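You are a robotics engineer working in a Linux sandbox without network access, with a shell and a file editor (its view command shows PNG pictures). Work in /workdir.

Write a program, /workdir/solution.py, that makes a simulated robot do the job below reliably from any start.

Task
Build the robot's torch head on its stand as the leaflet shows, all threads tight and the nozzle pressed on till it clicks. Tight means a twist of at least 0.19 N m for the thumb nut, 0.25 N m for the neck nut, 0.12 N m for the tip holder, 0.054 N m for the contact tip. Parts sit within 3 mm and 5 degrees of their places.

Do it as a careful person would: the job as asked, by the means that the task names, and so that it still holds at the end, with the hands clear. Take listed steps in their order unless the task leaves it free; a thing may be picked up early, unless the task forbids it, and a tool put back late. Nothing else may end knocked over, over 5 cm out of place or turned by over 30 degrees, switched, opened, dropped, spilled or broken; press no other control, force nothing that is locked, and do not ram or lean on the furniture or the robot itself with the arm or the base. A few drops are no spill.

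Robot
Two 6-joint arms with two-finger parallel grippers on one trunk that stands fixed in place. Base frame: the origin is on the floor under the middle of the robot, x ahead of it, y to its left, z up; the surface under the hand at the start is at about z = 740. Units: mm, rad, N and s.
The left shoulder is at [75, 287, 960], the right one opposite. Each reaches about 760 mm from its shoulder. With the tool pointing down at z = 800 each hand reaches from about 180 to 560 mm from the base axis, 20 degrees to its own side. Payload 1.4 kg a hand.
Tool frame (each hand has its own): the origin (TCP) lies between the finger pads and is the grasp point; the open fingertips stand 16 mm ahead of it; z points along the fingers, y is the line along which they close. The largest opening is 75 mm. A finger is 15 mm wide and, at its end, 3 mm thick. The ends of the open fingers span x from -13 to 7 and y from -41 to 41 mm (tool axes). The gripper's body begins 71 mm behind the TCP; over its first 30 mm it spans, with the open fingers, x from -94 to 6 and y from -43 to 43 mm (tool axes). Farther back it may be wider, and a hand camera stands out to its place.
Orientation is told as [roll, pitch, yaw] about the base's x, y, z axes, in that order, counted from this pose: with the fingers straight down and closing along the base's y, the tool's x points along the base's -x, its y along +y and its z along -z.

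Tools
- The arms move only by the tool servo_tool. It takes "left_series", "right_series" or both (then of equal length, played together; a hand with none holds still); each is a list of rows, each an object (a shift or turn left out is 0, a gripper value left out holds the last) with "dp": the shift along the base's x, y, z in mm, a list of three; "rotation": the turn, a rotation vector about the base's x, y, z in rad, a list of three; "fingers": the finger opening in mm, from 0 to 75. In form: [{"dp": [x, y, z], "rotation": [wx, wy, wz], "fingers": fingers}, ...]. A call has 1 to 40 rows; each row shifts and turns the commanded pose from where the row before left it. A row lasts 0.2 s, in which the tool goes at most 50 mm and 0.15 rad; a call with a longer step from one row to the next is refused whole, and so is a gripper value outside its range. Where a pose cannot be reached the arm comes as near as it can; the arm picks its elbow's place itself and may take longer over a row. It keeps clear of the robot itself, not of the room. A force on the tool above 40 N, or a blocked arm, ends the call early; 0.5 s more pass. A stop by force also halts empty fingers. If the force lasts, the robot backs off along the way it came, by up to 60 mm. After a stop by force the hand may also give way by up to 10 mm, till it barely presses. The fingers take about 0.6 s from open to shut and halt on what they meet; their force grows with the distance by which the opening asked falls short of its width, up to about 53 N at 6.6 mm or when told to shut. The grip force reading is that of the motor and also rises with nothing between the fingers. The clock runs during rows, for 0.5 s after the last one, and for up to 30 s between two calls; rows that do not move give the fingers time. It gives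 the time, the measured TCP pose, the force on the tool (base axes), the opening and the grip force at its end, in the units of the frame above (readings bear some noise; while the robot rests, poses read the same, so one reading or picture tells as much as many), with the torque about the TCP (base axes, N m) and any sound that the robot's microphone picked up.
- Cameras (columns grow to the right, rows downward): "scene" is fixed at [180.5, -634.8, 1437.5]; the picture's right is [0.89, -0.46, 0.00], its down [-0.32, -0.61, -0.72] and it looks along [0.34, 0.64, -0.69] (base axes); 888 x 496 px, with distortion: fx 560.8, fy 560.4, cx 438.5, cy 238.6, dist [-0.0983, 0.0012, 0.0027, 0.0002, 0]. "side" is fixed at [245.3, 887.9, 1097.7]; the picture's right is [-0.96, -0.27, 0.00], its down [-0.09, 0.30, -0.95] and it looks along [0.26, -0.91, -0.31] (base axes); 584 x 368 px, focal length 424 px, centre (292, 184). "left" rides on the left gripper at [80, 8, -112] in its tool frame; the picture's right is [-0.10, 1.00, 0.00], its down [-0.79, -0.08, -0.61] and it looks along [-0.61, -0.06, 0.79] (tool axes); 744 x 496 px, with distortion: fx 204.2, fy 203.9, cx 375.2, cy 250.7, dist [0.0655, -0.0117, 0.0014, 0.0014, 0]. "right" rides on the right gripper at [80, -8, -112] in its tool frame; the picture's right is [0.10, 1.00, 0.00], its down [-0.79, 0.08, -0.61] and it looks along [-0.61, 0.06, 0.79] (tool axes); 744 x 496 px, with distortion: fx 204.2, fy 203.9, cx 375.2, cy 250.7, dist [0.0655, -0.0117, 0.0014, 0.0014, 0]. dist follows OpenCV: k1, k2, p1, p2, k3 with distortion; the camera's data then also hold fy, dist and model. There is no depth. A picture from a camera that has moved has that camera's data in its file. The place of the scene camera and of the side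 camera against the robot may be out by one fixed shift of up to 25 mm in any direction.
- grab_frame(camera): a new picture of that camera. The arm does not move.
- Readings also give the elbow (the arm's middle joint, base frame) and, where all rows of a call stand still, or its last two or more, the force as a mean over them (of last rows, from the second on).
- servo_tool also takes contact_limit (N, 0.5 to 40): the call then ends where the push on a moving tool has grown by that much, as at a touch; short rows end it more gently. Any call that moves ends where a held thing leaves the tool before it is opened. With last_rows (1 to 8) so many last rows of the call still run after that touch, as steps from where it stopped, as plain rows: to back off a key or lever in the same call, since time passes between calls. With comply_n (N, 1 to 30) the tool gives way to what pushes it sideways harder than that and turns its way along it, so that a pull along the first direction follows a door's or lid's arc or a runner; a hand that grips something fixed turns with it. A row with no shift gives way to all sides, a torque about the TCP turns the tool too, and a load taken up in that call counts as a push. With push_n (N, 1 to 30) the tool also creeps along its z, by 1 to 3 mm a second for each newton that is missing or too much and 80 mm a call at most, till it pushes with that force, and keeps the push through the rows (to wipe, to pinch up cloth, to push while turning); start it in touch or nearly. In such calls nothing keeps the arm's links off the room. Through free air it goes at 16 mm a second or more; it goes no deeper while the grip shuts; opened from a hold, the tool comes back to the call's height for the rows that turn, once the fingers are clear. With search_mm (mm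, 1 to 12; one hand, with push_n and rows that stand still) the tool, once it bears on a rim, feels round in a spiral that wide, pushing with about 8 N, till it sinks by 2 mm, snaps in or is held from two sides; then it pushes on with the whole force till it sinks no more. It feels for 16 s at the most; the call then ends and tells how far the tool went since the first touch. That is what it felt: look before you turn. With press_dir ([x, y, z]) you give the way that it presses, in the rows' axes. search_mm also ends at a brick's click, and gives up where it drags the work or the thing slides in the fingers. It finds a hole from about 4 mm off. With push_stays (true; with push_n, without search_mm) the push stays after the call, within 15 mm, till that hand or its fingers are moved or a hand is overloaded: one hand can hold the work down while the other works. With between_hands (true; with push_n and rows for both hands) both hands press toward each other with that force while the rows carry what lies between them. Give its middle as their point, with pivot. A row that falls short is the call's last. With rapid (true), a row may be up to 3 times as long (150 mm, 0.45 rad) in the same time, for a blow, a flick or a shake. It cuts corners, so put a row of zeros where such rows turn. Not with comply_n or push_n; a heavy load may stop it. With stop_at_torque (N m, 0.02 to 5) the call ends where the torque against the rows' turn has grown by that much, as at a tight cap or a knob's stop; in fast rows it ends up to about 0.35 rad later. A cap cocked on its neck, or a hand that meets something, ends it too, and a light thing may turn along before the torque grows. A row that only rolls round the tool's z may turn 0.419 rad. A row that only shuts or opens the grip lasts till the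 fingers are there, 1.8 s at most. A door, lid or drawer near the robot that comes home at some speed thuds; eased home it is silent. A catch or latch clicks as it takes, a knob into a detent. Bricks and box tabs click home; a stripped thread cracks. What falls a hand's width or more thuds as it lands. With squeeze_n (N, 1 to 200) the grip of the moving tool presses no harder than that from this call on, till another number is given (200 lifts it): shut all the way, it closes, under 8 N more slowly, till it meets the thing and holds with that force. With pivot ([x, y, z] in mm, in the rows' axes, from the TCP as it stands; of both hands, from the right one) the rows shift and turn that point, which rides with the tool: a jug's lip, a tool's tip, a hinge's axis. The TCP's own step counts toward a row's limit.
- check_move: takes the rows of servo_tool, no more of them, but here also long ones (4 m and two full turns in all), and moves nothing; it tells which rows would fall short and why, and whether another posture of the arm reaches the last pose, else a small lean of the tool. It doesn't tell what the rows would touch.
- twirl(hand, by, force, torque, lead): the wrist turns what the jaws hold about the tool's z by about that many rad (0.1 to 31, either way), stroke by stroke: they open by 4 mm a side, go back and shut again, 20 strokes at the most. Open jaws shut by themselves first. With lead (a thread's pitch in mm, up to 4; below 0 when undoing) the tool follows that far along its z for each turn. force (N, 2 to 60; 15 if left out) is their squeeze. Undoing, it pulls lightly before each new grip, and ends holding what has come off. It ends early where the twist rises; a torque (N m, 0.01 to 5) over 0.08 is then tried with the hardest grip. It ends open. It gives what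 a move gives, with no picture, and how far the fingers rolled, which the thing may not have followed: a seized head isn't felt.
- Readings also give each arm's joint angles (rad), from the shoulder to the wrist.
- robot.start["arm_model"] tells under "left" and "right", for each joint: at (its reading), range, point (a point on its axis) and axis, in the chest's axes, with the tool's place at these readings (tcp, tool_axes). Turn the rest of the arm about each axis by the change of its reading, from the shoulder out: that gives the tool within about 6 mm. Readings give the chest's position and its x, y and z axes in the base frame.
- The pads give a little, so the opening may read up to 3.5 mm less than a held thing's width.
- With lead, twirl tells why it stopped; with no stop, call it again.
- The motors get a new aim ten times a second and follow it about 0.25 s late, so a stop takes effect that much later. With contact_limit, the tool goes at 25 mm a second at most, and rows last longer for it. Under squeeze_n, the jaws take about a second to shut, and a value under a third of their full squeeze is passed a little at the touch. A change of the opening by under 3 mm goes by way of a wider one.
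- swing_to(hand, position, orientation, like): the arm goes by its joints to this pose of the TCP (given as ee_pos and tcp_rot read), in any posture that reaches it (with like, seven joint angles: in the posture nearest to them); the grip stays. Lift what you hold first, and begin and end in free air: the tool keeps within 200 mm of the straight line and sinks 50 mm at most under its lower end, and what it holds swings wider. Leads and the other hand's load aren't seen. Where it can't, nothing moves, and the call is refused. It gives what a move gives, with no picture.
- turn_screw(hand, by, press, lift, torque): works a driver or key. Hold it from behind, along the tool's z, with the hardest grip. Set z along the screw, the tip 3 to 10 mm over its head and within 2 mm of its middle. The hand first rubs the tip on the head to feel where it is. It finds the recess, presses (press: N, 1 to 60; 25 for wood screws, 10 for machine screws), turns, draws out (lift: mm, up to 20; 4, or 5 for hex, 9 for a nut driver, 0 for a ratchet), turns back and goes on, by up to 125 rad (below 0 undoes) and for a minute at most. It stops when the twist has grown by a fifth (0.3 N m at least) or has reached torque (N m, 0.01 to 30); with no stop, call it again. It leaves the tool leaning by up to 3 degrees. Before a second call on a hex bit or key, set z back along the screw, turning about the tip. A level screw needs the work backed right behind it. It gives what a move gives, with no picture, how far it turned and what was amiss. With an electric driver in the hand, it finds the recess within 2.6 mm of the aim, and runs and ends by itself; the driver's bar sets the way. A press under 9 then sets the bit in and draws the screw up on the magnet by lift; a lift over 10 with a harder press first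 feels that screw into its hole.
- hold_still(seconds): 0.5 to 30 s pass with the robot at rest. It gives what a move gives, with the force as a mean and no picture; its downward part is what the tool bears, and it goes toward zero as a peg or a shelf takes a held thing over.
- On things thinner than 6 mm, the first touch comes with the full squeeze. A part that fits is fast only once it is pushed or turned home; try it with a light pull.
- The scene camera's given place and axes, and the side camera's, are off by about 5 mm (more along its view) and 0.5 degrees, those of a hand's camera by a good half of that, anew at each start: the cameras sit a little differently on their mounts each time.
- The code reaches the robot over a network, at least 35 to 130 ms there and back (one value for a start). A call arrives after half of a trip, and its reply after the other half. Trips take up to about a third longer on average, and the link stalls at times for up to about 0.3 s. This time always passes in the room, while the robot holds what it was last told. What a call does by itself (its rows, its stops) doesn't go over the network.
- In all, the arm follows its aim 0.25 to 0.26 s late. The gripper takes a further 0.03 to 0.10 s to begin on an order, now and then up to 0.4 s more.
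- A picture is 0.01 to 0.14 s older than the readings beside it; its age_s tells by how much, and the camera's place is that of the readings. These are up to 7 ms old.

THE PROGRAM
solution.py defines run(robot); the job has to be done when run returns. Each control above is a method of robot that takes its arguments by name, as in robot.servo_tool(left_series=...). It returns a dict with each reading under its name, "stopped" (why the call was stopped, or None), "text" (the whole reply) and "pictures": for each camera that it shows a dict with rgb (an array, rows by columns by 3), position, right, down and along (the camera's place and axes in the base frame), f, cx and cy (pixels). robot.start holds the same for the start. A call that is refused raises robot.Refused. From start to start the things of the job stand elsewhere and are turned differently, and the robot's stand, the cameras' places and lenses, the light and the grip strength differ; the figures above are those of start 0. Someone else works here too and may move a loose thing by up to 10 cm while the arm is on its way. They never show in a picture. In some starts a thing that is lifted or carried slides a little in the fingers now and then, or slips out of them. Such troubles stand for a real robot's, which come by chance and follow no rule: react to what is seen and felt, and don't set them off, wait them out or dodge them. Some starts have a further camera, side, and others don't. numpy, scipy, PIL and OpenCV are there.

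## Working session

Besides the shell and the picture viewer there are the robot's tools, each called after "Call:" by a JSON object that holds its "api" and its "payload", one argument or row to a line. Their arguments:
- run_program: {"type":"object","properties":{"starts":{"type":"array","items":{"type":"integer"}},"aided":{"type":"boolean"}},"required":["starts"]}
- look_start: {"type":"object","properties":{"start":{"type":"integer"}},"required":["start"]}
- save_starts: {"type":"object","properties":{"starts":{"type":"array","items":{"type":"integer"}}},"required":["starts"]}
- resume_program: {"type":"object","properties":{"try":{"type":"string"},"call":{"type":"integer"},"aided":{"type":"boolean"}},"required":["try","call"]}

Start 0 reads:
clock: 0.0
left_ee_pos: [261.6, 77.0, 981.5]
left_tcp_rot: [-0.011, 0.0, -0.012]
left_wrist_force: [-0.9, 0.3, -0.4]
left_ft_torque: [0.01, 0.02, 0.01]
left_opening: 75.1
left_grasp_force: 0.0
left_joint angles: [0.735, 0.223, 0.0, 1.571, 1.34, 1.562, 0.723]
left_elbow: [120.0, 245.9, 1219.1]
right_ee_pos: [292.8, -161.1, 981.3]
right_tcp_rot: [0.009, -0.003, 0.01]
right_wrist_force: [-0.6, -0.6, -0.2]
right_ft_torque: [0.05, 0.03, 0.03]
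right_opening: 74.9
right_grasp_force: 0.1
right_joint angles: [0.464, 0.138, 0.0, 1.672, 1.326, 1.564, 0.454]
right_elbow: [112.9, -277.1, 1221.0]
chest position: [-0.1, -0.0, 959.7]
chest axes: [[1.0, 0.0, 0.0], [0.0, 1.0, 0.0], [0.0, 0.0, 1.0]]
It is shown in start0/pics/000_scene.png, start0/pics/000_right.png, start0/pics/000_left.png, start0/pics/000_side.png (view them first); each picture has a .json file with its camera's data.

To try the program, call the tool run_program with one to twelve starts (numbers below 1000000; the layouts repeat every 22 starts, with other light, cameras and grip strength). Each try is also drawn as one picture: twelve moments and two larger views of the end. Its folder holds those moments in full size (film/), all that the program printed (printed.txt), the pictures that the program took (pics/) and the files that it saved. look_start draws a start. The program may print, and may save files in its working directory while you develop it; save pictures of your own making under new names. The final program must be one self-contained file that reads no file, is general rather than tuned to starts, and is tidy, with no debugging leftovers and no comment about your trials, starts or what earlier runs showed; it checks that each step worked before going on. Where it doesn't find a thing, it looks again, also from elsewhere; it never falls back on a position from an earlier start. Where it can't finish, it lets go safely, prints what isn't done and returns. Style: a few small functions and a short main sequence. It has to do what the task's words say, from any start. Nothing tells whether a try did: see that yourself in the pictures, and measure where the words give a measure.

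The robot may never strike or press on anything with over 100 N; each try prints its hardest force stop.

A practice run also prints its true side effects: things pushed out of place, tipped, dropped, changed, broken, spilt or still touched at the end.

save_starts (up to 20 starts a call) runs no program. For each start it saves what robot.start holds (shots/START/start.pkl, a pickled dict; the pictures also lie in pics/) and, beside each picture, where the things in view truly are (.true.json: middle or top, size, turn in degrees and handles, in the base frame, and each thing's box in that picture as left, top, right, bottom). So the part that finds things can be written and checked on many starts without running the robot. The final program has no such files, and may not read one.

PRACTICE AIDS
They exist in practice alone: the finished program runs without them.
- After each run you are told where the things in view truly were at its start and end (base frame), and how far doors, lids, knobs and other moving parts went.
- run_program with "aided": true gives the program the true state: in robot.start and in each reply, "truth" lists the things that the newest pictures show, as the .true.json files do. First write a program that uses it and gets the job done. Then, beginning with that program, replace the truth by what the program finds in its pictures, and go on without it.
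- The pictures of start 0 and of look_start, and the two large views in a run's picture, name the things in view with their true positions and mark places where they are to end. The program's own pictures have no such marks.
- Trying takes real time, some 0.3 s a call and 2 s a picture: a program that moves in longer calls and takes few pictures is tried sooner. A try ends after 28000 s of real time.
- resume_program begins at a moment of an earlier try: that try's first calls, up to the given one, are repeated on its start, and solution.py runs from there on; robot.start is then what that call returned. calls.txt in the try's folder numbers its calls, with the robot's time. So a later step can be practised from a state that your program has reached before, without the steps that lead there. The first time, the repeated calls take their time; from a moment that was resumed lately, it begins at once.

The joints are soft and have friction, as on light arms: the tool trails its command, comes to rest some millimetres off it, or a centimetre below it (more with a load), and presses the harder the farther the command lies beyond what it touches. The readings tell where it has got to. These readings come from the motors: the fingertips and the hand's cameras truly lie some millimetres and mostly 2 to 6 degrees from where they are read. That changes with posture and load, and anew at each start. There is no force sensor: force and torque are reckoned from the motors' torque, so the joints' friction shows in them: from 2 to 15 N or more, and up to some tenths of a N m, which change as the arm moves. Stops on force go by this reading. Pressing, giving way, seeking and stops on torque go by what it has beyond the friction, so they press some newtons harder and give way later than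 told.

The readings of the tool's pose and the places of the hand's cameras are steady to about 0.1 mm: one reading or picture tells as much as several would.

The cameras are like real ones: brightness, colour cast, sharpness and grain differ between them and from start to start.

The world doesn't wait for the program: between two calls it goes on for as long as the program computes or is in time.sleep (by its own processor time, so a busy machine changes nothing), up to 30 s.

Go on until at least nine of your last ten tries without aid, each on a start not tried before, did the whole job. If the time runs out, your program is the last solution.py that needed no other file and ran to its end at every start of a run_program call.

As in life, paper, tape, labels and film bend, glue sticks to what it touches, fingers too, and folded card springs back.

```bash
cd /workdir; ls -laR . | head -50; cat start0/pics/*.json; nproc; free -g; python3 -c "import cv2, scipy, numpy; print(cv2.__version__, scipy.__version__, numpy.__version__)"
```

```text
.:
total 16
drwxr-xr-x  4 agent agent 4096 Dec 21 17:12 .
drwxr-xr-x 22 root  root  4096 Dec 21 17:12 ..
drwxr-xr-x  2 agent agent 4096 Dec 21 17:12 pics
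drwxr-xr-x  3 agent agent 4096 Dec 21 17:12 start0

./pics:
total 8
drwxr-xr-x 2 agent agent 4096 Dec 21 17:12 .
drwxr-xr-x 4 agent agent 4096 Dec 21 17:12 ..

./start0:
total 12
drwxr-xr-x 3 agent agent 4096 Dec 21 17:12 .
drwxr-xr-x 4 agent agent 4096 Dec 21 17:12 ..
drwxr-xr-x 2 agent agent 4096 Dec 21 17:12 pics

./start0/pics:
total 1624
drwxr-xr-x 2 agent agent   4096 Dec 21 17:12 .
drwxr-xr-x 3 agent agent   4096 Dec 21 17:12 ..
-rw-r--r-- 1 agent agent    271 Jan  1  1970 000_left.json
-rw-r--r-- 1 agent agent 403614 Jan  1  1970 000_left.png
-rw-r--r-- 1 agent agent    275 Jan  1  1970 000_right.json
-rw-r--r-- 1 agent agent 426682 Jan  1  1970 000_right.png
-rw-r--r-- 1 agent agent    275 Jan  1  1970 000_scene.json
-rw-r--r-- 1 agent agent 523658 Jan  1  1970 000_scene.png
-rw-r--r-- 1 agent agent    197 Jan  1  1970 000_side.json
-rw-r--r-- 1 agent agent 274492 Jan  1  1970 000_side.png
{"position": [181.9, 87.0, 1092.7], "right": [0.1091, 0.994, -0.01], "down": [0.7864, -0.0801, 0.6124], "along": [0.608, -0.0746, -0.7904], "f": 204.2, "cx": 375.2, "cy": 250.7, "fy": 203.9, "dist": [0.0655, -0.0117, 0.0014, 0.0014, 0], "model": "radial", "age_s": 0.016}{"position": [212.2, -170.3, 1092.0], "right": [-0.1079, 0.9941, 0.0081], "down": [0.7843, 0.0802, 0.6152], "along": [0.6109, 0.0727, -0.7884], "f": 204.2, "cx": 375.2, "cy": 250.7, "fy": 203.9, "dist": [0.0655, -0.0117, 0.0014, 0.0014, 0], "model": "radial", "age_s": 0.023}{"position": [180.5, -634.8, 1437.5], "right": [0.8857, -0.4642, 0.0], "down": [-0.3205, -0.6114, -0.7235], "along": [0.3359, 0.6408, -0.6903], "f": 560.8, "cx": 438.5, "cy": 238.6, "fy": 560.4, "dist": [-0.0983, 0.0012, 0.0027, 0.0002, 0], "model": "radial", "age_s": 0.057}{"position": [245.3, 887.9, 1097.7], "right": [-0.9616, -0.2746, 0.0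], "down": [-0.0858, 0.3006, -0.9499], "along": [0.2608, -0.9134, -0.3126], "f": 424.5, "cx": 292.0, "cy": 184.0, "age_s": 0.075}2
               total        used        free      shared  buff/cache   available
Mem:               3           0           3           0           0           3
Swap:              0           0           0
4.12.0 1.16.1 2.3.5
```

View /workdir/start0/pics/000_scene.png

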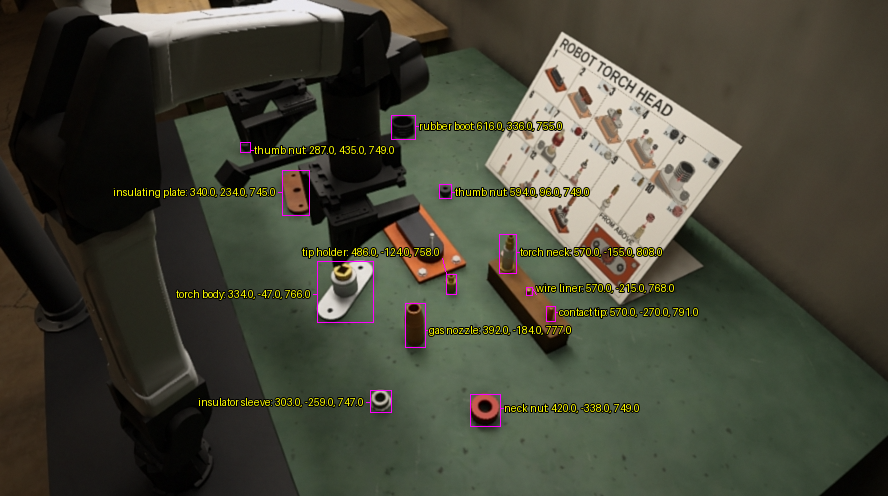

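View /workdir/start0/pics/000_right.png

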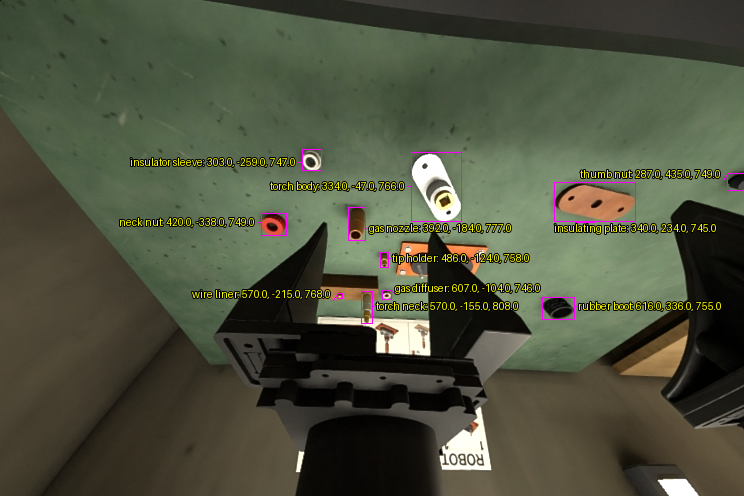

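View /workdir/start0/pics/000_left.png

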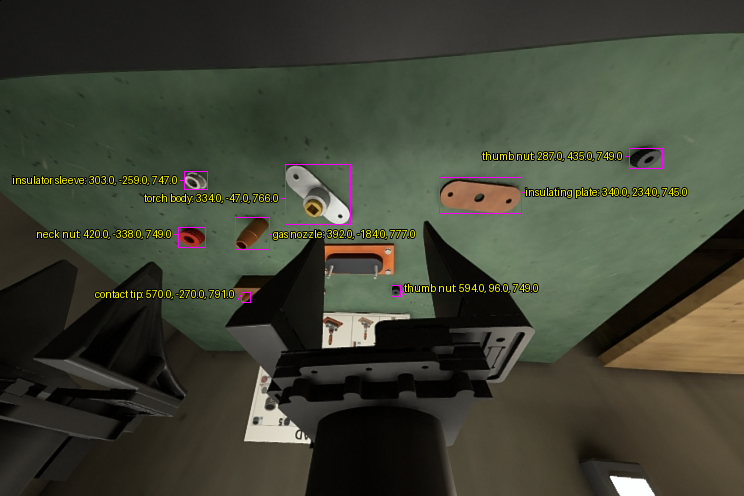

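View /workdir/start0/pics/000_side.png

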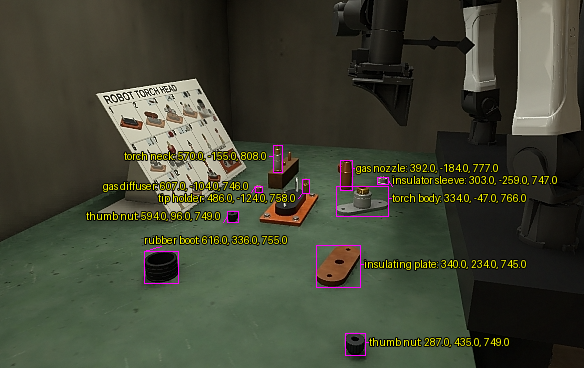

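Call:
{"api": "save_starts", "payload": {
  "starts": [0,1,2,3,4,5,6,7,8,9,10,11,12,13,14,15,16,17,18,19]
}}

```text
shots/0: start.pkl, pics/000_scene.true.json, pics/000_right.true.json, pics/000_left.true.json, pics/000_side.true.json
shots/1: start.pkl, pics/000_scene.true.json, pics/000_right.true.json, pics/000_left.true.json, pics/000_side.true.json
shots/2: start.pkl, pics/000_scene.true.json, pics/000_right.true.json, pics/000_left.true.json, pics/000_side.true.json
shots/3: start.pkl, pics/000_scene.true.json, pics/000_right.true.json, pics/000_left.true.json, pics/000_side.true.json
shots/4: start.pkl, pics/000_scene.true.json, pics/000_right.true.json, pics/000_left.true.json, pics/000_side.true.json
shots/5: start.pkl, pics/000_scene.true.json, pics/000_right.true.json, pics/000_left.true.json, pics/000_side.true.json
shots/6: start.pkl, pics/000_scene.true.json, pics/000_right.true.json, pics/000_left.true.json, pics/000_side.true.json
shots/7: start.pkl, pics/000_scene.true.json, pics/000_right.true.json, pics/000_left.true.json, pics/000_side.true.json
shots/8: start.pkl, pics/000_scene.true.json, pics/000_right.true.json, pics/000_left.true.json, pics/000_side.true.json
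shots/9: start.pkl, pics/000_scene.true.json, pics/000_right.true.json, pics/000_left.true.json, pics/000_side.true.json
shots/10: start.pkl, pics/000_scene.true.json, pics/000_right.true.json, pics/000_left.true.json, pics/000_side.true.json
shots/11: start.pkl, pics/000_scene.true.json, pics/000_right.true.json, pics/000_left.true.json, pics/000_side.true.json
shots/12: start.pkl, pics/000_scene.true.json, pics/000_right.true.json, pics/000_left.true.json, pics/000_side.true.json
shots/13: start.pkl, pics/000_scene.true.json, pics/000_right.true.json, pics/000_left.true.json, pics/000_side.true.json
shots/14: start.pkl, pics/000_scene.true.json, pics/000_right.true.json, pics/000_left.true.json, pics/000_side.true.json
shots/15: start.pkl, pics/000_scene.true.json, pics/000_right.true.json, pics/000_left.true.json, pics/000_side.true.json
shots/16: start.pkl, pics/000_scene.true.json, pics/000_right.true.json, pics/000_left.true.json, pics/000_side.true.json
shots/17: start.pkl, pics/000_scene.true.json, pics/000_right.true.json, pics/000_left.true.json, pics/000_side.true.json
shots/18: start.pkl, pics/000_scene.true.json, pics/000_right.true.json, pics/000_left.true.json, pics/000_side.true.json
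shots/19: start.pkl, pics/000_scene.true.json, pics/000_right.true.json, pics/000_left.true.json, pics/000_side.true.json
```

```bash
cd /workdir; ls shots/0 shots/0/pics; cat shots/0/pics/000_scene.true.json; python3 -c "
import pickle
d=pickle.load(open('shots/0/start.pkl','rb'))
for k,v in d.items():
    if k=='pictures':
        for c,p in v.items(): print(c,{a:(b if a!='rgb' else b.shape) for a,b in p.items()})
    else: print(k,':',v)
"; pip list 2>/dev/null
```

```text
shots/0:
pics
start.pkl

shots/0/pics:
000_left.json
000_left.png
000_left.true.json
000_right.json
000_right.png
000_right.true.json
000_scene.json
000_scene.png
000_scene.true.json
000_side.json
000_side.png
000_side.true.json
{"time_s": 0.0, "things": [{"name": "insulating plate", "centre": [340.0, 234.0, 745.0], "size": [131.0, 47.0, 10.0], "yaw": 81.0, "tilt": 0, "foot_top_z": [740.0, 750.0], "box": [282, 170, 309, 215]}, {"name": "torch body", "centre": [334.0, -47.0, 766.0], "size": [131.0, 47.0, 52.0], "yaw": -141.0, "tilt": 0, "foot_top_z": [740.0, 792.0], "box": [317, 261, 373, 322]}, {"name": "rubber boot", "centre": [616.0, 336.0, 755.0], "size": [51.0, 51.0, 30.0], "yaw": 130.0, "tilt": 0, "foot_top_z": [740.0, 770.0], "box": [391, 115, 415, 139]}, {"name": "torch neck", "centre": [570.0, -155.0, 808.0], "size": [24.0, 24.0, 88.0], "yaw": -90.0, "tilt": 0, "foot_top_z": [764.0, 852.0], "box": [499, 234, 516, 273]}, {"name": "wire liner", "centre": [570.0, -215.0, 768.0], "size": [9.0, 9.0, 48.0], "yaw": -90.0, "tilt": 0, "foot_top_z": [744.0, 792.0], "box": [526, 287, 532, 295]}, {"name": "insulator sleeve", "centre": [303.0, -259.0, 747.0], "size": [29.0, 29.0, 14.0], "yaw": -19.0, "tilt": 0, "foot_top_z": [740.0, 754.0], "box": [370, 390, 391, 412]}, {"name": "gas diffuser", "centre":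 [607.0, -104.0, 746.0], "size": [20.0, 20.0, 12.0], "yaw": -173.0, "tilt": 0, "foot_top_z": [740.0, 751.0]}, {"name": "thumb nut", "centre": [594.0, 96.0, 749.0], "size": [24.0, 24.0, 18.0], "yaw": 169.0, "tilt": 0, "foot_top_z": [740.0, 758.0], "box": [439, 184, 451, 198]}, {"name": "thumb nut", "centre": [287.0, 435.0, 749.0], "size": [24.0, 24.0, 18.0], "yaw": -5.0, "tilt": 0, "foot_top_z": [740.0, 758.0], "box": [240, 142, 250, 152]}, {"name": "neck nut", "centre": [420.0, -338.0, 749.0], "size": [38.0, 38.0, 19.0], "yaw": -171.0, "tilt": 0, "foot_top_z": [740.0, 759.0], "box": [470, 394, 500, 426]}, {"name": "tip holder", "centre": [486.0, -124.0, 758.0], "size": [17.0, 17.0, 36.0], "yaw": 170.0, "tilt": 0, "foot_top_z": [740.0, 776.0], "box": [446, 274, 456, 294]}, {"name": "contact tip", "centre": [570.0, -270.0, 791.0], "size": [10.0, 10.0, 31.0], "yaw": -90.0, "tilt": 0, "foot_top_z": [775.0, 806.0], "box": [546, 306, 555, 321]}, {"name": "gas nozzle", "centre": [392.0, -184.0, 777.0], "size": [29.0, 29.0, 74.0], "yaw": -43.0, "tilt": 0, "foot_top_z": [740.0, 814.0], "box": [405, 303, 425, 347]}]}stopped : None
text : clock: 0.0
left_ee_pos: [261.6, 77.0, 981.5]
left_tcp_rot: [-0.011, 0.0, -0.012]
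left_wrist_force: [-0.9, 0.3, -0.4]
left_ft_torque: [0.01, 0.02, 0.01]
left_opening: 75.1
left_grasp_force: 0.0
left_joint angles: [0.735, 0.223, 0.0, 1.571, 1.34, 1.562, 0.723]
left_elbow: [120.0, 245.9, 1219.1]
right_ee_pos: [292.8, -161.1, 981.3]
right_tcp_rot: [0.009, -0.003, 0.01]
right_wrist_force: [-0.6, -0.6, -0.2]
right_ft_torque: [0.05, 0.03, 0.03]
right_opening: 74.9
right_grasp_force: 0.1
right_joint angles: [0.464, 0.138, 0.0, 1.672, 1.326, 1.564, 0.454]
right_elbow: [112.9, -277.1, 1221.0]
chest position: [-0.1, -0.0, 959.7]
chest axes: [[1.0, 0.0, 0.0], [0.0, 1.0, 0.0], [0.0, 0.0, 1.0]]
clock : 0.0
left_ee_pos : [261.6, 77.0, 981.5]
left_tcp_rot : [-0.011, 0.0, -0.012]
left_wrist_force : [-0.9, 0.3, -0.4]
left_ft_torque : [0.01, 0.02, 0.01]
left_opening : 75.1
left_grasp_force : 0.0
left_joint angles : [0.735, 0.223, 0.0, 1.571, 1.34, 1.562, 0.723]
left_elbow : [120.0, 245.9, 1219.1]
right_ee_pos : [292.8, -161.1, 981.3]
right_tcp_rot : [0.009, -0.003, 0.01]
right_wrist_force : [-0.6, -0.6, -0.2]
right_ft_torque : [0.05, 0.03, 0.03]
right_opening : 74.9
right_grasp_force : 0.1
right_joint angles : [0.464, 0.138, 0.0, 1.672, 1.326, 1.564, 0.454]
right_elbow : [112.9, -277.1, 1221.0]
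chest position : [-0.1, -0.0, 959.7]
chest axes : [[1.0, 0.0, 0.0], [0.0, 1.0, 0.0], [0.0, 0.0, 1.0]]
scene {'position': array([ 180.5, -634.8, 1437.5]), 'right': array([ 0.8857, -0.4642,  0.    ]), 'down': array([-0.3205, -0.6114, -0.7235]), 'along': array([ 0.3359,  0.6408, -0.6903]), 'f': 560.8, 'cx': 438.5, 'cy': 238.6, 'fy': 560.4, 'dist': array([-0.0983,  0.0012,  0.0027,  0.0002,  0.    ]), 'model': 'radial', 'age_s': 0.057, 'rgb': (496, 888, 3)}
right {'position': array([ 212.2, -170.3, 1092. ]), 'right': array([-0.1079,  0.9941,  0.0081]), 'down': array([0.7843, 0.0802, 0.6152]), 'along': array([ 0.6109,  0.0727, -0.7884]), 'f': 204.2, 'cx': 375.2, 'cy': 250.7, 'fy': 203.9, 'dist': array([ 0.0655, -0.0117,  0.0014,  0.0014,  0.    ]), 'model': 'radial', 'age_s': 0.023, 'rgb': (496, 744, 3)}
left {'position': array([ 181.9,   87. , 1092.7]), 'right': array([ 0.1091,  0.994 , -0.01  ]), 'down': array([ 0.7864, -0.0801,  0.6124]), 'along': array([ 0.608 , -0.0746, -0.7904]), 'f': 204.2, 'cx': 375.2, 'cy': 250.7, 'fy': 203.9, 'dist': array([ 0.0655, -0.0117,  0.0014,  0.0014,  0.    ]), 'model': 'radial', 'age_s': 0.016, 'rgb': (496, 744, 3)}
side {'position': array([ 245.3,  887.9, 1097.7]), 'right': array([-0.9616, -0.2746,  0.    ]), 'down': array([-0.0858,  0.3006, -0.9499]), 'along': array([ 0.2608, -0.9134, -0.3126]), 'f': 424.5, 'cx': 292.0, 'cy': 184.0, 'age_s': 0.075, 'rgb': (368, 584, 3)}
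arm_model : {'left': {'at': [0.73426, 0.22323, 0.0, 1.57097, 1.34111, 1.56242, 0.72274], 'range': [[-2.58309, 3.01942], [-1.53589, 2.05949], [0.0, 0.0], [0.03491, 3.05433], [-1.53589, 1.53589], [0.03491, 3.10669], [-2.05949, 2.05949]], 'point': [[60.0, 300.0, -40.9], [74.8, 286.6, 0.0], [74.8, 286.6, 0.0], [118.2, 247.4, 257.4], [305.4, 78.4, 261.7], [335.1, 51.7, 187.9], [305.8, 77.8, 152.4]], 'axis': [[0.0, 0.0, -1.0], [0.6701, 0.7423, 0.0], [0.0, 0.0, 0.0], [0.6701, 0.7423, 0.0], [0.6701, 0.7423, 0.0], [0.7423, -0.6701, 0.0062], [0.001, 0.0103, 0.9999]], 'slides': [False, False, False, False, False, False, False], 'tcp': [261.6, 76.9, 21.4], 'tool_axes': [[-0.9999, 0.0117, 0.0008], [0.0117, 0.9999, -0.0103], [-0.001, -0.0103, -0.9999]]}, 'right': {'at': [0.46391, 0.13736, 0.0, 1.67255, 1.32558, 1.56451, 0.45361], 'range': [[-2.58309, 3.01942], [-1.53589, 2.05949], [0.0, 0.0], [0.03491, 3.05433], [-1.53589, 1.53589], [0.03491, 3.10669], [-2.05949, 2.05949]], 'point': [[60.0, -300.0, -40.9], [77.9, -291.0, 0.0], [77.9, -291.0, 0.0], [110.2, -274.9, 261.5], [335.8, -162.0, 261.8], [371.5, -144.2, 188.1], [336.3, -161.5, 152.5]], 'axis': [[0.0, 0.0, 1.0], [-0.4474, 0.8943, 0.0], [0.0, 0.0, 0.0], [-0.4474, 0.8943, 0.0], [-0.4474, 0.8943, 0.0], [-0.8943, -0.4474, -0.0062], [0.0028, 0.0083, -1.0]], 'slides': [False, False, False, False, False, False, False], 'tcp': [292.7, -160.9, 21.4], 'tool_axes': [[-0.9999, -0.0103, -0.0029], [-0.0103, 0.9999, 0.0083], [0.0028, 0.0083, -1.0]]}}
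```

Call:
{"api": "save_starts", "payload": {
  "starts": [20,21,22,23,24,25,26,27,28,29,30,31,32,33,34,35,36,37,38,39]
}}

```text
shots/20: start.pkl, pics/000_scene.true.json, pics/000_right.true.json, pics/000_left.true.json, pics/000_side.true.json
shots/21: start.pkl, pics/000_scene.true.json, pics/000_right.true.json, pics/000_left.true.json, pics/000_side.true.json
shots/22: start.pkl, pics/000_scene.true.json, pics/000_right.true.json, pics/000_left.true.json, pics/000_side.true.json
shots/23: start.pkl, pics/000_scene.true.json, pics/000_right.true.json, pics/000_left.true.json, pics/000_side.true.json
shots/24: start.pkl, pics/000_scene.true.json, pics/000_right.true.json, pics/000_left.true.json, pics/000_side.true.json
shots/25: start.pkl, pics/000_scene.true.json, pics/000_right.true.json, pics/000_left.true.json, pics/000_side.true.json
shots/26: start.pkl, pics/000_scene.true.json, pics/000_right.true.json, pics/000_left.true.json, pics/000_side.true.json
shots/27: start.pkl, pics/000_scene.true.json, pics/000_right.true.json, pics/000_left.true.json, pics/000_side.true.json
shots/28: start.pkl, pics/000_scene.true.json, pics/000_right.true.json, pics/000_left.true.json, pics/000_side.true.json
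shots/29: start.pkl, pics/000_scene.true.json, pics/000_right.true.json, pics/000_left.true.json, pics/000_side.true.json
shots/30: start.pkl, pics/000_scene.true.json, pics/000_right.true.json, pics/000_left.true.json, pics/000_side.true.json
shots/31: start.pkl, pics/000_scene.true.json, pics/000_right.true.json, pics/000_left.true.json, pics/000_side.true.json
shots/32: start.pkl, pics/000_scene.true.json, pics/000_right.true.json, pics/000_left.true.json, pics/000_side.true.json
shots/33: start.pkl, pics/000_scene.true.json, pics/000_right.true.json, pics/000_left.true.json, pics/000_side.true.json
shots/34: start.pkl, pics/000_scene.true.json, pics/000_right.true.json, pics/000_left.true.json, pics/000_side.true.json
shots/35: start.pkl, pics/000_scene.true.json, pics/000_right.true.json, pics/000_left.true.json, pics/000_side.true.json
shots/36: start.pkl, pics/000_scene.true.json, pics/000_right.true.json, pics/000_left.true.json, pics/000_side.true.json
shots/37: start.pkl, pics/000_scene.true.json, pics/000_right.true.json, pics/000_left.true.json, pics/000_side.true.json
shots/38: start.pkl, pics/000_scene.true.json, pics/000_right.true.json, pics/000_left.true.json, pics/000_side.true.json
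shots/39: start.pkl, pics/000_scene.true.json, pics/000_right.true.json, pics/000_left.true.json, pics/000_side.true.json
```

```bash
cd /workdir; mkdir -p v; cat > t1.py <<'E'
import pickle,json,glob,cv2,numpy as np
for s in range(40):
    d=pickle.load(open(f'shots/{s}/start.pkl','rb'))
    th={}
    for f in glob.glob(f'shots/{s}/pics/*.true.json'):
        for t in json.load(open(f))['things']:
            th[(t['name'],tuple(t['centre']))]=t
    print(s,list(d['pictures']),d['left_ee_pos'],d['right_ee_pos'],d['chest position'])
    if s<23:
        print('   ','; '.join(f"{k[0]} {[int(x) for x in k[1]]} {int(t['yaw'])}" for k,t in sorted(th.items())))
ims=[cv2.imread(f'shots/{s}/pics/000_scene.png') for s in range(12)]
ims=[cv2.resize(i,(666,372),interpolation=cv2.INTER_AREA) for i in ims]
cv2.imwrite('v/a.png',np.vstack([np.hstack(ims[i*3:i*3+3]) for i in range(4)]))
im=cv2.imread('shots/0/pics/000_scene.png')
cv2.imwrite('v/b.png',cv2.resize(im[20:320,470:760],None,fx=4,fy=4,interpolation=cv2.INTER_CUBIC))
E
python3 t1.py; python3 -m pip list 2>/dev/null; which gcc g++ cc
```

```text
0 ['scene', 'right', 'left', 'side'] [261.6, 77.0, 981.5] [292.8, -161.1, 981.3] [-0.1, -0.0, 959.7]
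    contact tip [570, -270, 791] -90; gas diffuser [607, -104, 746] -173; gas nozzle [392, -184, 777] -43; insulating plate [340, 234, 745] 81; insulator sleeve [303, -259, 747] -19; neck nut [420, -338, 749] -171; rubber boot [616, 336, 755] 130; thumb nut [287, 435, 749] -5; thumb nut [594, 96, 749] 169; tip holder [486, -124, 758] 170; torch body [334, -47, 766] -141; torch neck [570, -155, 808] -90; wire liner [570, -215, 768] -90
1 ['scene', 'right', 'left', 'side'] [333.9, 213.9, 981.2] [285.4, -419.0, 979.4] [-0.0, -0.2, 959.9]
    contact tip [570, -120, 791] -90; gas diffuser [458, -205, 746] -44; gas nozzle [430, 142, 777] 79; insulating plate [475, 368, 745] 146; insulator sleeve [627, -253, 747] -39; leaflet [738, 117, 873] -81; neck nut [572, 130, 749] 114; rubber boot [632, 403, 755] -48; thumb nut [437, 548, 749] 64; thumb nut [442, 609, 749] 104; tip holder [611, -176, 758] -105; torch body [327, 175, 766] -180; torch neck [570, -5, 808] -90
2 ['scene', 'right', 'left', 'side'] [257.2, 463.7, 980.0] [261.4, -457.2, 980.1] [-0.0, -0.1, 960.0]
    contact tip [570, -220, 791] -90; gas diffuser [563, 102, 746] -148; gas nozzle [368, -26, 777] 160; insulating plate [276, 270, 745] 108; insulator sleeve [421, -171, 747] -28; neck nut [493, -252, 749] 111; rubber boot [641, 386, 755] 47; thumb nut [391, 100, 749] 23; thumb nut [582, 495, 749] -35; tip holder [492, -79, 758] 58; torch body [542, 234, 766] 31; torch neck [570, -105, 808] -90; wire liner [570, -165, 768] -90
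3 ['scene', 'right', 'left', 'side'] [299.0, 392.4, 978.5] [304.0, -252.3, 1013.5] [0.0, 0.0, 960.0]
    contact tip [570, -270, 791] -90; gas diffuser [309, -210, 746] 22; gas nozzle [346, -159, 777] 111; insulating plate [334, 59, 745] 114; insulator sleeve [422, 11, 747] -71; neck nut [562, -373, 749] -88; rubber boot [321, 249, 755] 96; thumb nut [547, 120, 749] 174; thumb nut [553, 22, 749] -140; tip holder [614, 8, 758] -153; torch body [509, 485, 766] -100; torch neck [570, -155, 808] -90; wire liner [570, -215, 768] -90
4 ['scene', 'right', 'left', 'side'] [293.7, 404.2, 977.5] [213.0, -505.8, 1027.5] [0.1, -0.3, 960.0]
    contact tip [570, -320, 791] -90; gas diffuser [605, 48, 746] -51; gas nozzle [654, -330, 777] 32; insulating plate [256, 155, 745] -17; insulator sleeve [435, -204, 747] -179; neck nut [508, -424, 749] 114; rubber boot [303, 286, 755] -141; thumb nut [488, 372, 749] 118; thumb nut [567, 258, 749] 134; tip holder [606, -21, 758] 175; torch body [361, -1, 766] 35; torch neck [570, -205, 808] -90; wire liner [570, -265, 768] -90
5 ['scene', 'right', 'left', 'side'] [326.5, 223.4, 1014.4] [296.6, -397.6, 977.8] [-0.2, -0.0, 960.2]
    contact tip [570, -170, 791] -90; gas diffuser [519, 294, 746] 38; gas nozzle [378, 14, 777] -58; insulating plate [489, 389, 745] 51; insulator sleeve [650, -14, 747] 91; neck nut [425, 106, 749] -159; rubber boot [343, 491, 755] 106; thumb nut [497, 552, 749] -171; thumb nut [613, 171, 749] -100; tip holder [562, 16, 758] 26; torch body [697, 389, 766] 179; torch neck [570, -55, 808] -90; wire liner [570, -115, 768] -90
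6 ['scene', 'right', 'left', 'side'] [270.4, 49.1, 981.2] [327.1, -221.5, 981.2] [0.1, -0.1, 959.9]
    contact tip [570, -220, 791] -90; gas diffuser [382, -65, 746] -58; gas nozzle [472, -269, 777] -57; insulating plate [359, 209, 745] 33; insulator sleeve [324, 49, 747] 99; neck nut [397, -199, 749] -22; rubber boot [464, 417, 755] 32; thumb nut [381, 120, 749] 51; thumb nut [690, 385, 749] -136; tip holder [588, 96, 758] -147; torch body [572, 254, 766] 124; torch neck [570, -105, 808] -90; wire liner [570, -165, 768] -90
7 ['scene', 'right', 'left', 'side'] [316.0, 106.7, 981.8] [256.0, -100.4, 1030.7] [-0.0, -0.1, 960.0]
    contact tip [570, -120, 791] -90; gas diffuser [352, -53, 746] -75; gas nozzle [480, -138, 777] 167; insulating plate [338, 163, 745] -15; insulator sleeve [468, -10, 747] -139; neck nut [535, -239, 749] 54; rubber boot [416, 330, 755] -63; thumb nut [508, 425, 749] -132; thumb nut [544, 574, 749] -28; tip holder [511, -94, 758] 89; torch body [649, 501, 766] -36; torch neck [570, -5, 808] -90; wire liner [570, -65, 768] -90
8 ['scene', 'right', 'left', 'side'] [319.9, 100.9, 981.1] [232.9, -490.0, 979.4] [0.1, -0.1, 960.0]
    contact tip [570, -270, 791] -90; gas diffuser [520, 137, 746] 129; gas nozzle [372, -288, 777] 170; insulating plate [380, 104, 745] 41; insulator sleeve [495, -150, 747] 78; neck nut [705, -280, 749] 48; rubber boot [493, 351, 755] -94; thumb nut [291, 269, 749] -125; thumb nut [573, 483, 749] -163; tip holder [472, -276, 758] 39; torch body [625, 286, 766] 17; torch neck [570, -155, 808] -90; wire liner [570, -215, 768] -90
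9 ['scene', 'right', 'left', 'side'] [335.1, 211.0, 981.0] [275.7, -435.9, 979.3] [0.1, -0.2, 960.0]
    contact tip [570, -120, 791] -90; gas diffuser [488, -261, 746] 110; gas nozzle [378, -182, 777] 0; insulating plate [396, 327, 745] -78; insulator sleeve [404, 1, 747] -108; neck nut [483, 294, 749] -139; rubber boot [618, 135, 755] 172; thumb nut [550, 330, 749] 47; thumb nut [752, 565, 749] -175; tip holder [521, -12, 758] 161; torch body [425, 550, 766] -118; torch neck [570, -5, 808] -90; wire liner [570, -65, 768] -90
10 ['scene', 'right', 'left', 'side'] [286.0, 416.3, 979.2] [305.9, -250.2, 1011.1] [0.1, 0.1, 959.9]
    contact tip [570, -220, 791] -90; gas diffuser [637, -259, 746] -12; gas nozzle [518, -413, 777] 172; insulating plate [328, 289, 745] 42; insulator sleeve [297, -284, 747] 132; neck nut [497, -181, 749] -137; rubber boot [582, 229, 755] -59; thumb nut [509, 271, 749] -59; thumb nut [520, 413, 749] 98; tip holder [573, 59, 758] -46; torch body [345, 1, 766] 54; torch neck [570, -105, 808] -90; wire liner [570, -165, 768] -90
11 ['scene', 'right', 'left', 'side'] [259.4, 464.4, 979.9] [298.9, -148.1, 1003.8] [0.0, -0.1, 960.0]
    contact tip [570, -220, 791] -90; gas diffuser [408, 130, 746] 158; gas nozzle [637, -245, 777] 31; insulating plate [453, 340, 745] -53; insulator sleeve [451, -233, 747] -20; neck nut [334, -141, 749] -100; rubber boot [514, 207, 755] -91; thumb nut [446, 225, 749] 147; thumb nut [566, 453, 749] -15; tip holder [452, -82, 758] 126; torch body [608, 281, 766] 100; torch neck [570, -105, 808] -90; wire liner [570, -165, 768] -90
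12 ['scene', 'right', 'left', 'side'] [312.2, 115.6, 981.5] [299.4, -148.2, 981.3] [0.1, -0.2, 960.0]
    contact tip [570, -220, 791] -90; gas diffuser [377, 148, 746] -61; gas nozzle [410, -370, 777] 93; insulating plate [470, 226, 745] 132; insulator sleeve [341, -231, 747] -126; neck nut [454, -97, 749] 172; rubber boot [373, 370, 755] -173; thumb nut [305, 123, 749] 173; thumb nut [533, 365, 749] -127; tip holder [566, -332, 758] -97; torch body [273, 275, 766] 122; torch neck [570, -105, 808] -90; wire liner [570, -165, 768] -90
13 ['scene', 'right', 'left', 'side'] [274.8, 434.9, 979.7] [240.6, -483.2, 1007.3] [0.1, 0.0, 959.9]
    contact tip [570, -220, 791] -90; gas diffuser [609, -269, 746] 149; gas nozzle [535, -282, 777] -107; insulating plate [526, 328, 745] 84; insulator sleeve [326, -257, 747] 90; neck nut [421, -89, 749] -78; rubber boot [410, 278, 755] 37; thumb nut [418, 405, 749] -49; thumb nut [631, 309, 749] -39; tip holder [377, 84, 758] -86; torch body [317, 423, 766] -114; torch neck [570, -105, 808] -90; wire liner [570, -165, 768] -90
14 ['scene', 'right', 'left', 'side'] [265.6, 455.7, 979.8] [255.7, -468.2, 980.9] [0.0, 0.1, 960.2]
    contact tip [570, -220, 791] -90; gas diffuser [444, -107, 746] -172; gas nozzle [482, -373, 777] -110; insulating plate [658, 340, 745] 104; insulator sleeve [622, 48, 747] 92; neck nut [368, 99, 749] 143; rubber boot [498, 472, 755] 24; thumb nut [524, 186, 749] 108; thumb nut [622, 235, 749] -96; tip holder [388, -235, 758] -180; torch body [484, 278, 766] -164; torch neck [570, -105, 808] -90; wire liner [570, -165, 768] -90
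15 ['scene', 'right', 'left', 'side'] [271.4, 442.7, 979.9] [331.0, -215.7, 1001.5] [-0.1, -0.0, 960.0]
    contact tip [570, -320, 791] -90; gas diffuser [417, -65, 746] -104; gas nozzle [634, -157, 777] 1; insulating plate [488, 122, 745] 170; insulator sleeve [578, -76, 747] -116; neck nut [351, 109, 749] 74; rubber boot [493, 290, 755] -162; thumb nut [598, 188, 749] -12; thumb nut [631, 88, 749] 113; tip holder [438, -451, 758] 48; torch body [370, 371, 766] 20; torch neck [570, -205, 808] -90; wire liner [570, -265, 768] -90
16 ['scene', 'right', 'left', 'side'] [267.2, 450.7, 1010.2] [294.3, -157.4, 1011.9] [-0.1, -0.0, 959.8]
    contact tip [570, -320, 791] -90; gas diffuser [571, -63, 746] 98; gas nozzle [317, -77, 777] 124; insulating plate [429, 226, 745] -87; insulator sleeve [395, -155, 747] 56; neck nut [393, 42, 749] -117; rubber boot [510, 433, 755] -27; thumb nut [624, 351, 749] 79; thumb nut [753, 214, 749] -18; tip holder [408, -234, 758] 163; torch body [618, 66, 766] 141; torch neck [570, -205, 808] -90; wire liner [570, -265, 768] -90
17 ['scene', 'right', 'left', 'side'] [317.9, 237.9, 980.9] [285.4, -423.8, 1002.8] [-0.2, 0.1, 960.2]
    contact tip [570, -120, 791] -90; gas diffuser [409, 155, 746] -54; gas nozzle [423, -214, 777] -121; insulating plate [629, 333, 745] 96; insulator sleeve [435, -98, 747] 168; neck nut [387, 99, 749] -127; rubber boot [682, 502, 755] 158; thumb nut [324, 395, 749] 166; thumb nut [354, 202, 749] 5; tip holder [626, 97, 758] 77; torch body [462, 560, 766] -104; torch neck [570, -5, 808] -90; wire liner [570, -65, 768] -90
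18 ['scene', 'right', 'left', 'side'] [275.7, 439.2, 1010.7] [241.5, -479.5, 979.9] [-0.0, 0.1, 960.1]
    contact tip [570, -170, 791] -90; gas diffuser [394, -235, 746] 144; gas nozzle [376, 24, 777] -14; insulating plate [369, 170, 745] -132; insulator sleeve [430, -72, 747] -25; neck nut [622, -293, 749] -37; rubber boot [576, 177, 755] -37; thumb nut [399, 350, 749] 3; thumb nut [522, 303, 749] -44; tip holder [444, -120, 758] 121; torch body [490, 444, 766] 102; torch neck [570, -55, 808] -90; wire liner [570, -115, 768] -90
19 ['scene', 'right', 'left', 'side'] [327.3, 221.3, 981.2] [315.9, -108.3, 981.9] [-0.1, 0.0, 960.0]
    contact tip [570, -220, 791] -90; gas diffuser [398, 9, 746] -58; gas nozzle [468, -197, 777] -80; insulating plate [662, 500, 745] 0; insulator sleeve [577, -302, 747] 25; neck nut [364, 139, 749] 111; rubber boot [533, 256, 755] 141; thumb nut [250, 285, 749] 17; thumb nut [607, 140, 749] 45; tip holder [516, 188, 758] 98; torch body [262, 385, 766] -91; torch neck [570, -105, 808] -90; wire liner [570, -165, 768] -90
20 ['scene', 'right', 'left', 'side'] [255.5, 470.7, 1020.0] [300.1, -147.2, 981.3] [-0.1, 0.0, 960.0]
    contact tip [570, -120, 791] -90; gas diffuser [419, -16, 746] -157; gas nozzle [383, -75, 777] -39; insulating plate [618, 204, 745] -91; insulator sleeve [558, 91, 747] 24; neck nut [451, -141, 749] -133; rubber boot [532, 514, 755] 26; thumb nut [467, 593, 749] -29; thumb nut [713, 337, 749] -136; tip holder [396, 144, 758] -7; torch body [445, 325, 766] -137; torch neck [570, -5, 808] -90; wire liner [570, -65, 768] -90
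21 ['scene', 'right', 'left', 'side'] [306.5, 136.8, 981.2] [254.4, -471.5, 1005.5] [-0.1, 0.1, 959.8]
    contact tip [570, -220, 791] -90; gas diffuser [629, 65, 746] -88; gas nozzle [456, -158, 777] -22; insulating plate [361, 227, 745] 140; insulator sleeve [470, -230, 747] -106; neck nut [331, -204, 749] 16; rubber boot [434, 426, 755] -176; thumb nut [477, 206, 749] 155; thumb nut [685, 345, 749] -41; tip holder [526, -327, 758] -86; torch body [599, 216, 766] -65; torch neck [570, -105, 808] -90; wire liner [570, -165, 768] -90
22 ['scene', 'right', 'left', 'side'] [270.9, 45.9, 980.9] [313.5, -240.7, 981.1] [-0.2, -0.0, 960.0]
    contact tip [570, -270, 791] -90; gas diffuser [607, -104, 746] -173; gas nozzle [392, -184, 777] -43; insulating plate [340, 234, 745] 81; insulator sleeve [303, -259, 747] -19; neck nut [420, -338, 749] -171; rubber boot [616, 336, 755] 130; thumb nut [287, 435, 749] -5; thumb nut [594, 96, 749] 169; tip holder [486, -124, 758] 170; torch body [334, -47, 766] -141; torch neck [570, -155, 808] -90; wire liner [570, -215, 768] -90
23 ['scene', 'right', 'left', 'side'] [327.2, 223.3, 980.8] [285.1, -418.6, 979.0] [-0.1, 0.2, 960.0]
24 ['scene', 'right', 'left', 'side'] [256.4, 462.8, 979.5] [262.2, -456.9, 1011.8] [-0.1, 0.0, 960.0]
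25 ['scene', 'right', 'left', 'side'] [299.0, 392.6, 978.4] [308.3, -246.9, 981.1] [0.1, -0.1, 960.0]
26 ['scene', 'right', 'left', 'side'] [265.8, 63.3, 981.5] [315.0, -239.0, 980.9] [-0.2, 0.1, 960.0]
27 ['scene', 'right', 'left', 'side'] [311.2, 244.8, 1019.3] [297.8, -398.8, 977.9] [-0.1, -0.1, 960.0]
28 ['scene', 'right', 'left', 'side'] [279.0, 430.5, 979.6] [329.2, -218.3, 981.3] [-0.0, 0.2, 960.1]
29 ['scene', 'right', 'left', 'side'] [305.2, 140.3, 981.1] [297.1, -156.9, 981.2] [0.0, 0.0, 959.9]
30 ['scene', 'right', 'left', 'side'] [282.4, 427.3, 979.6] [335.6, -208.8, 981.2] [-0.0, 0.1, 960.0]
31 ['scene', 'right', 'left', 'side'] [240.9, 483.0, 1003.8] [274.5, -435.1, 979.3] [0.2, 0.0, 960.0]
32 ['scene', 'right', 'left', 'side'] [286.7, 416.9, 979.3] [308.5, -247.0, 1017.5] [0.0, -0.0, 960.0]
33 ['scene', 'right', 'left', 'side'] [257.8, 461.7, 1026.6] [302.7, -140.3, 1006.9] [0.1, -0.0, 960.0]
34 ['scene', 'right', 'left', 'side'] [304.5, 135.9, 1003.6] [341.2, -198.7, 981.4] [-0.0, -0.0, 959.8]
35 ['scene', 'right', 'left', 'side'] [274.6, 434.7, 979.6] [240.7, -482.5, 1015.9] [0.0, 0.2, 960.0]
36 ['scene', 'right', 'left', 'side'] [263.9, 452.6, 978.5] [255.4, -467.9, 981.2] [0.0, 0.1, 959.9]
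37 ['scene', 'right', 'left', 'side'] [271.9, 443.0, 979.0] [281.3, -180.6, 1009.3] [0.0, 0.1, 960.0]
38 ['scene', 'right', 'left', 'side'] [268.9, 453.3, 982.6] [293.0, -160.6, 981.2] [-0.0, -0.1, 959.9]
39 ['scene', 'right', 'left', 'side'] [326.8, 224.4, 980.9] [320.2, -101.3, 981.2] [0.1, 0.2, 959.9]which: no gcc in (/usr/local/sbin:/usr/local/bin:/usr/sbin:/usr/bin:/sbin:/bin)
which: no g++ in (/usr/local/sbin:/usr/local/bin:/usr/sbin:/usr/bin:/sbin:/bin)
which: no cc in (/usr/local/sbin:/usr/local/bin:/usr/sbin:/usr/bin:/sbin:/bin)
```

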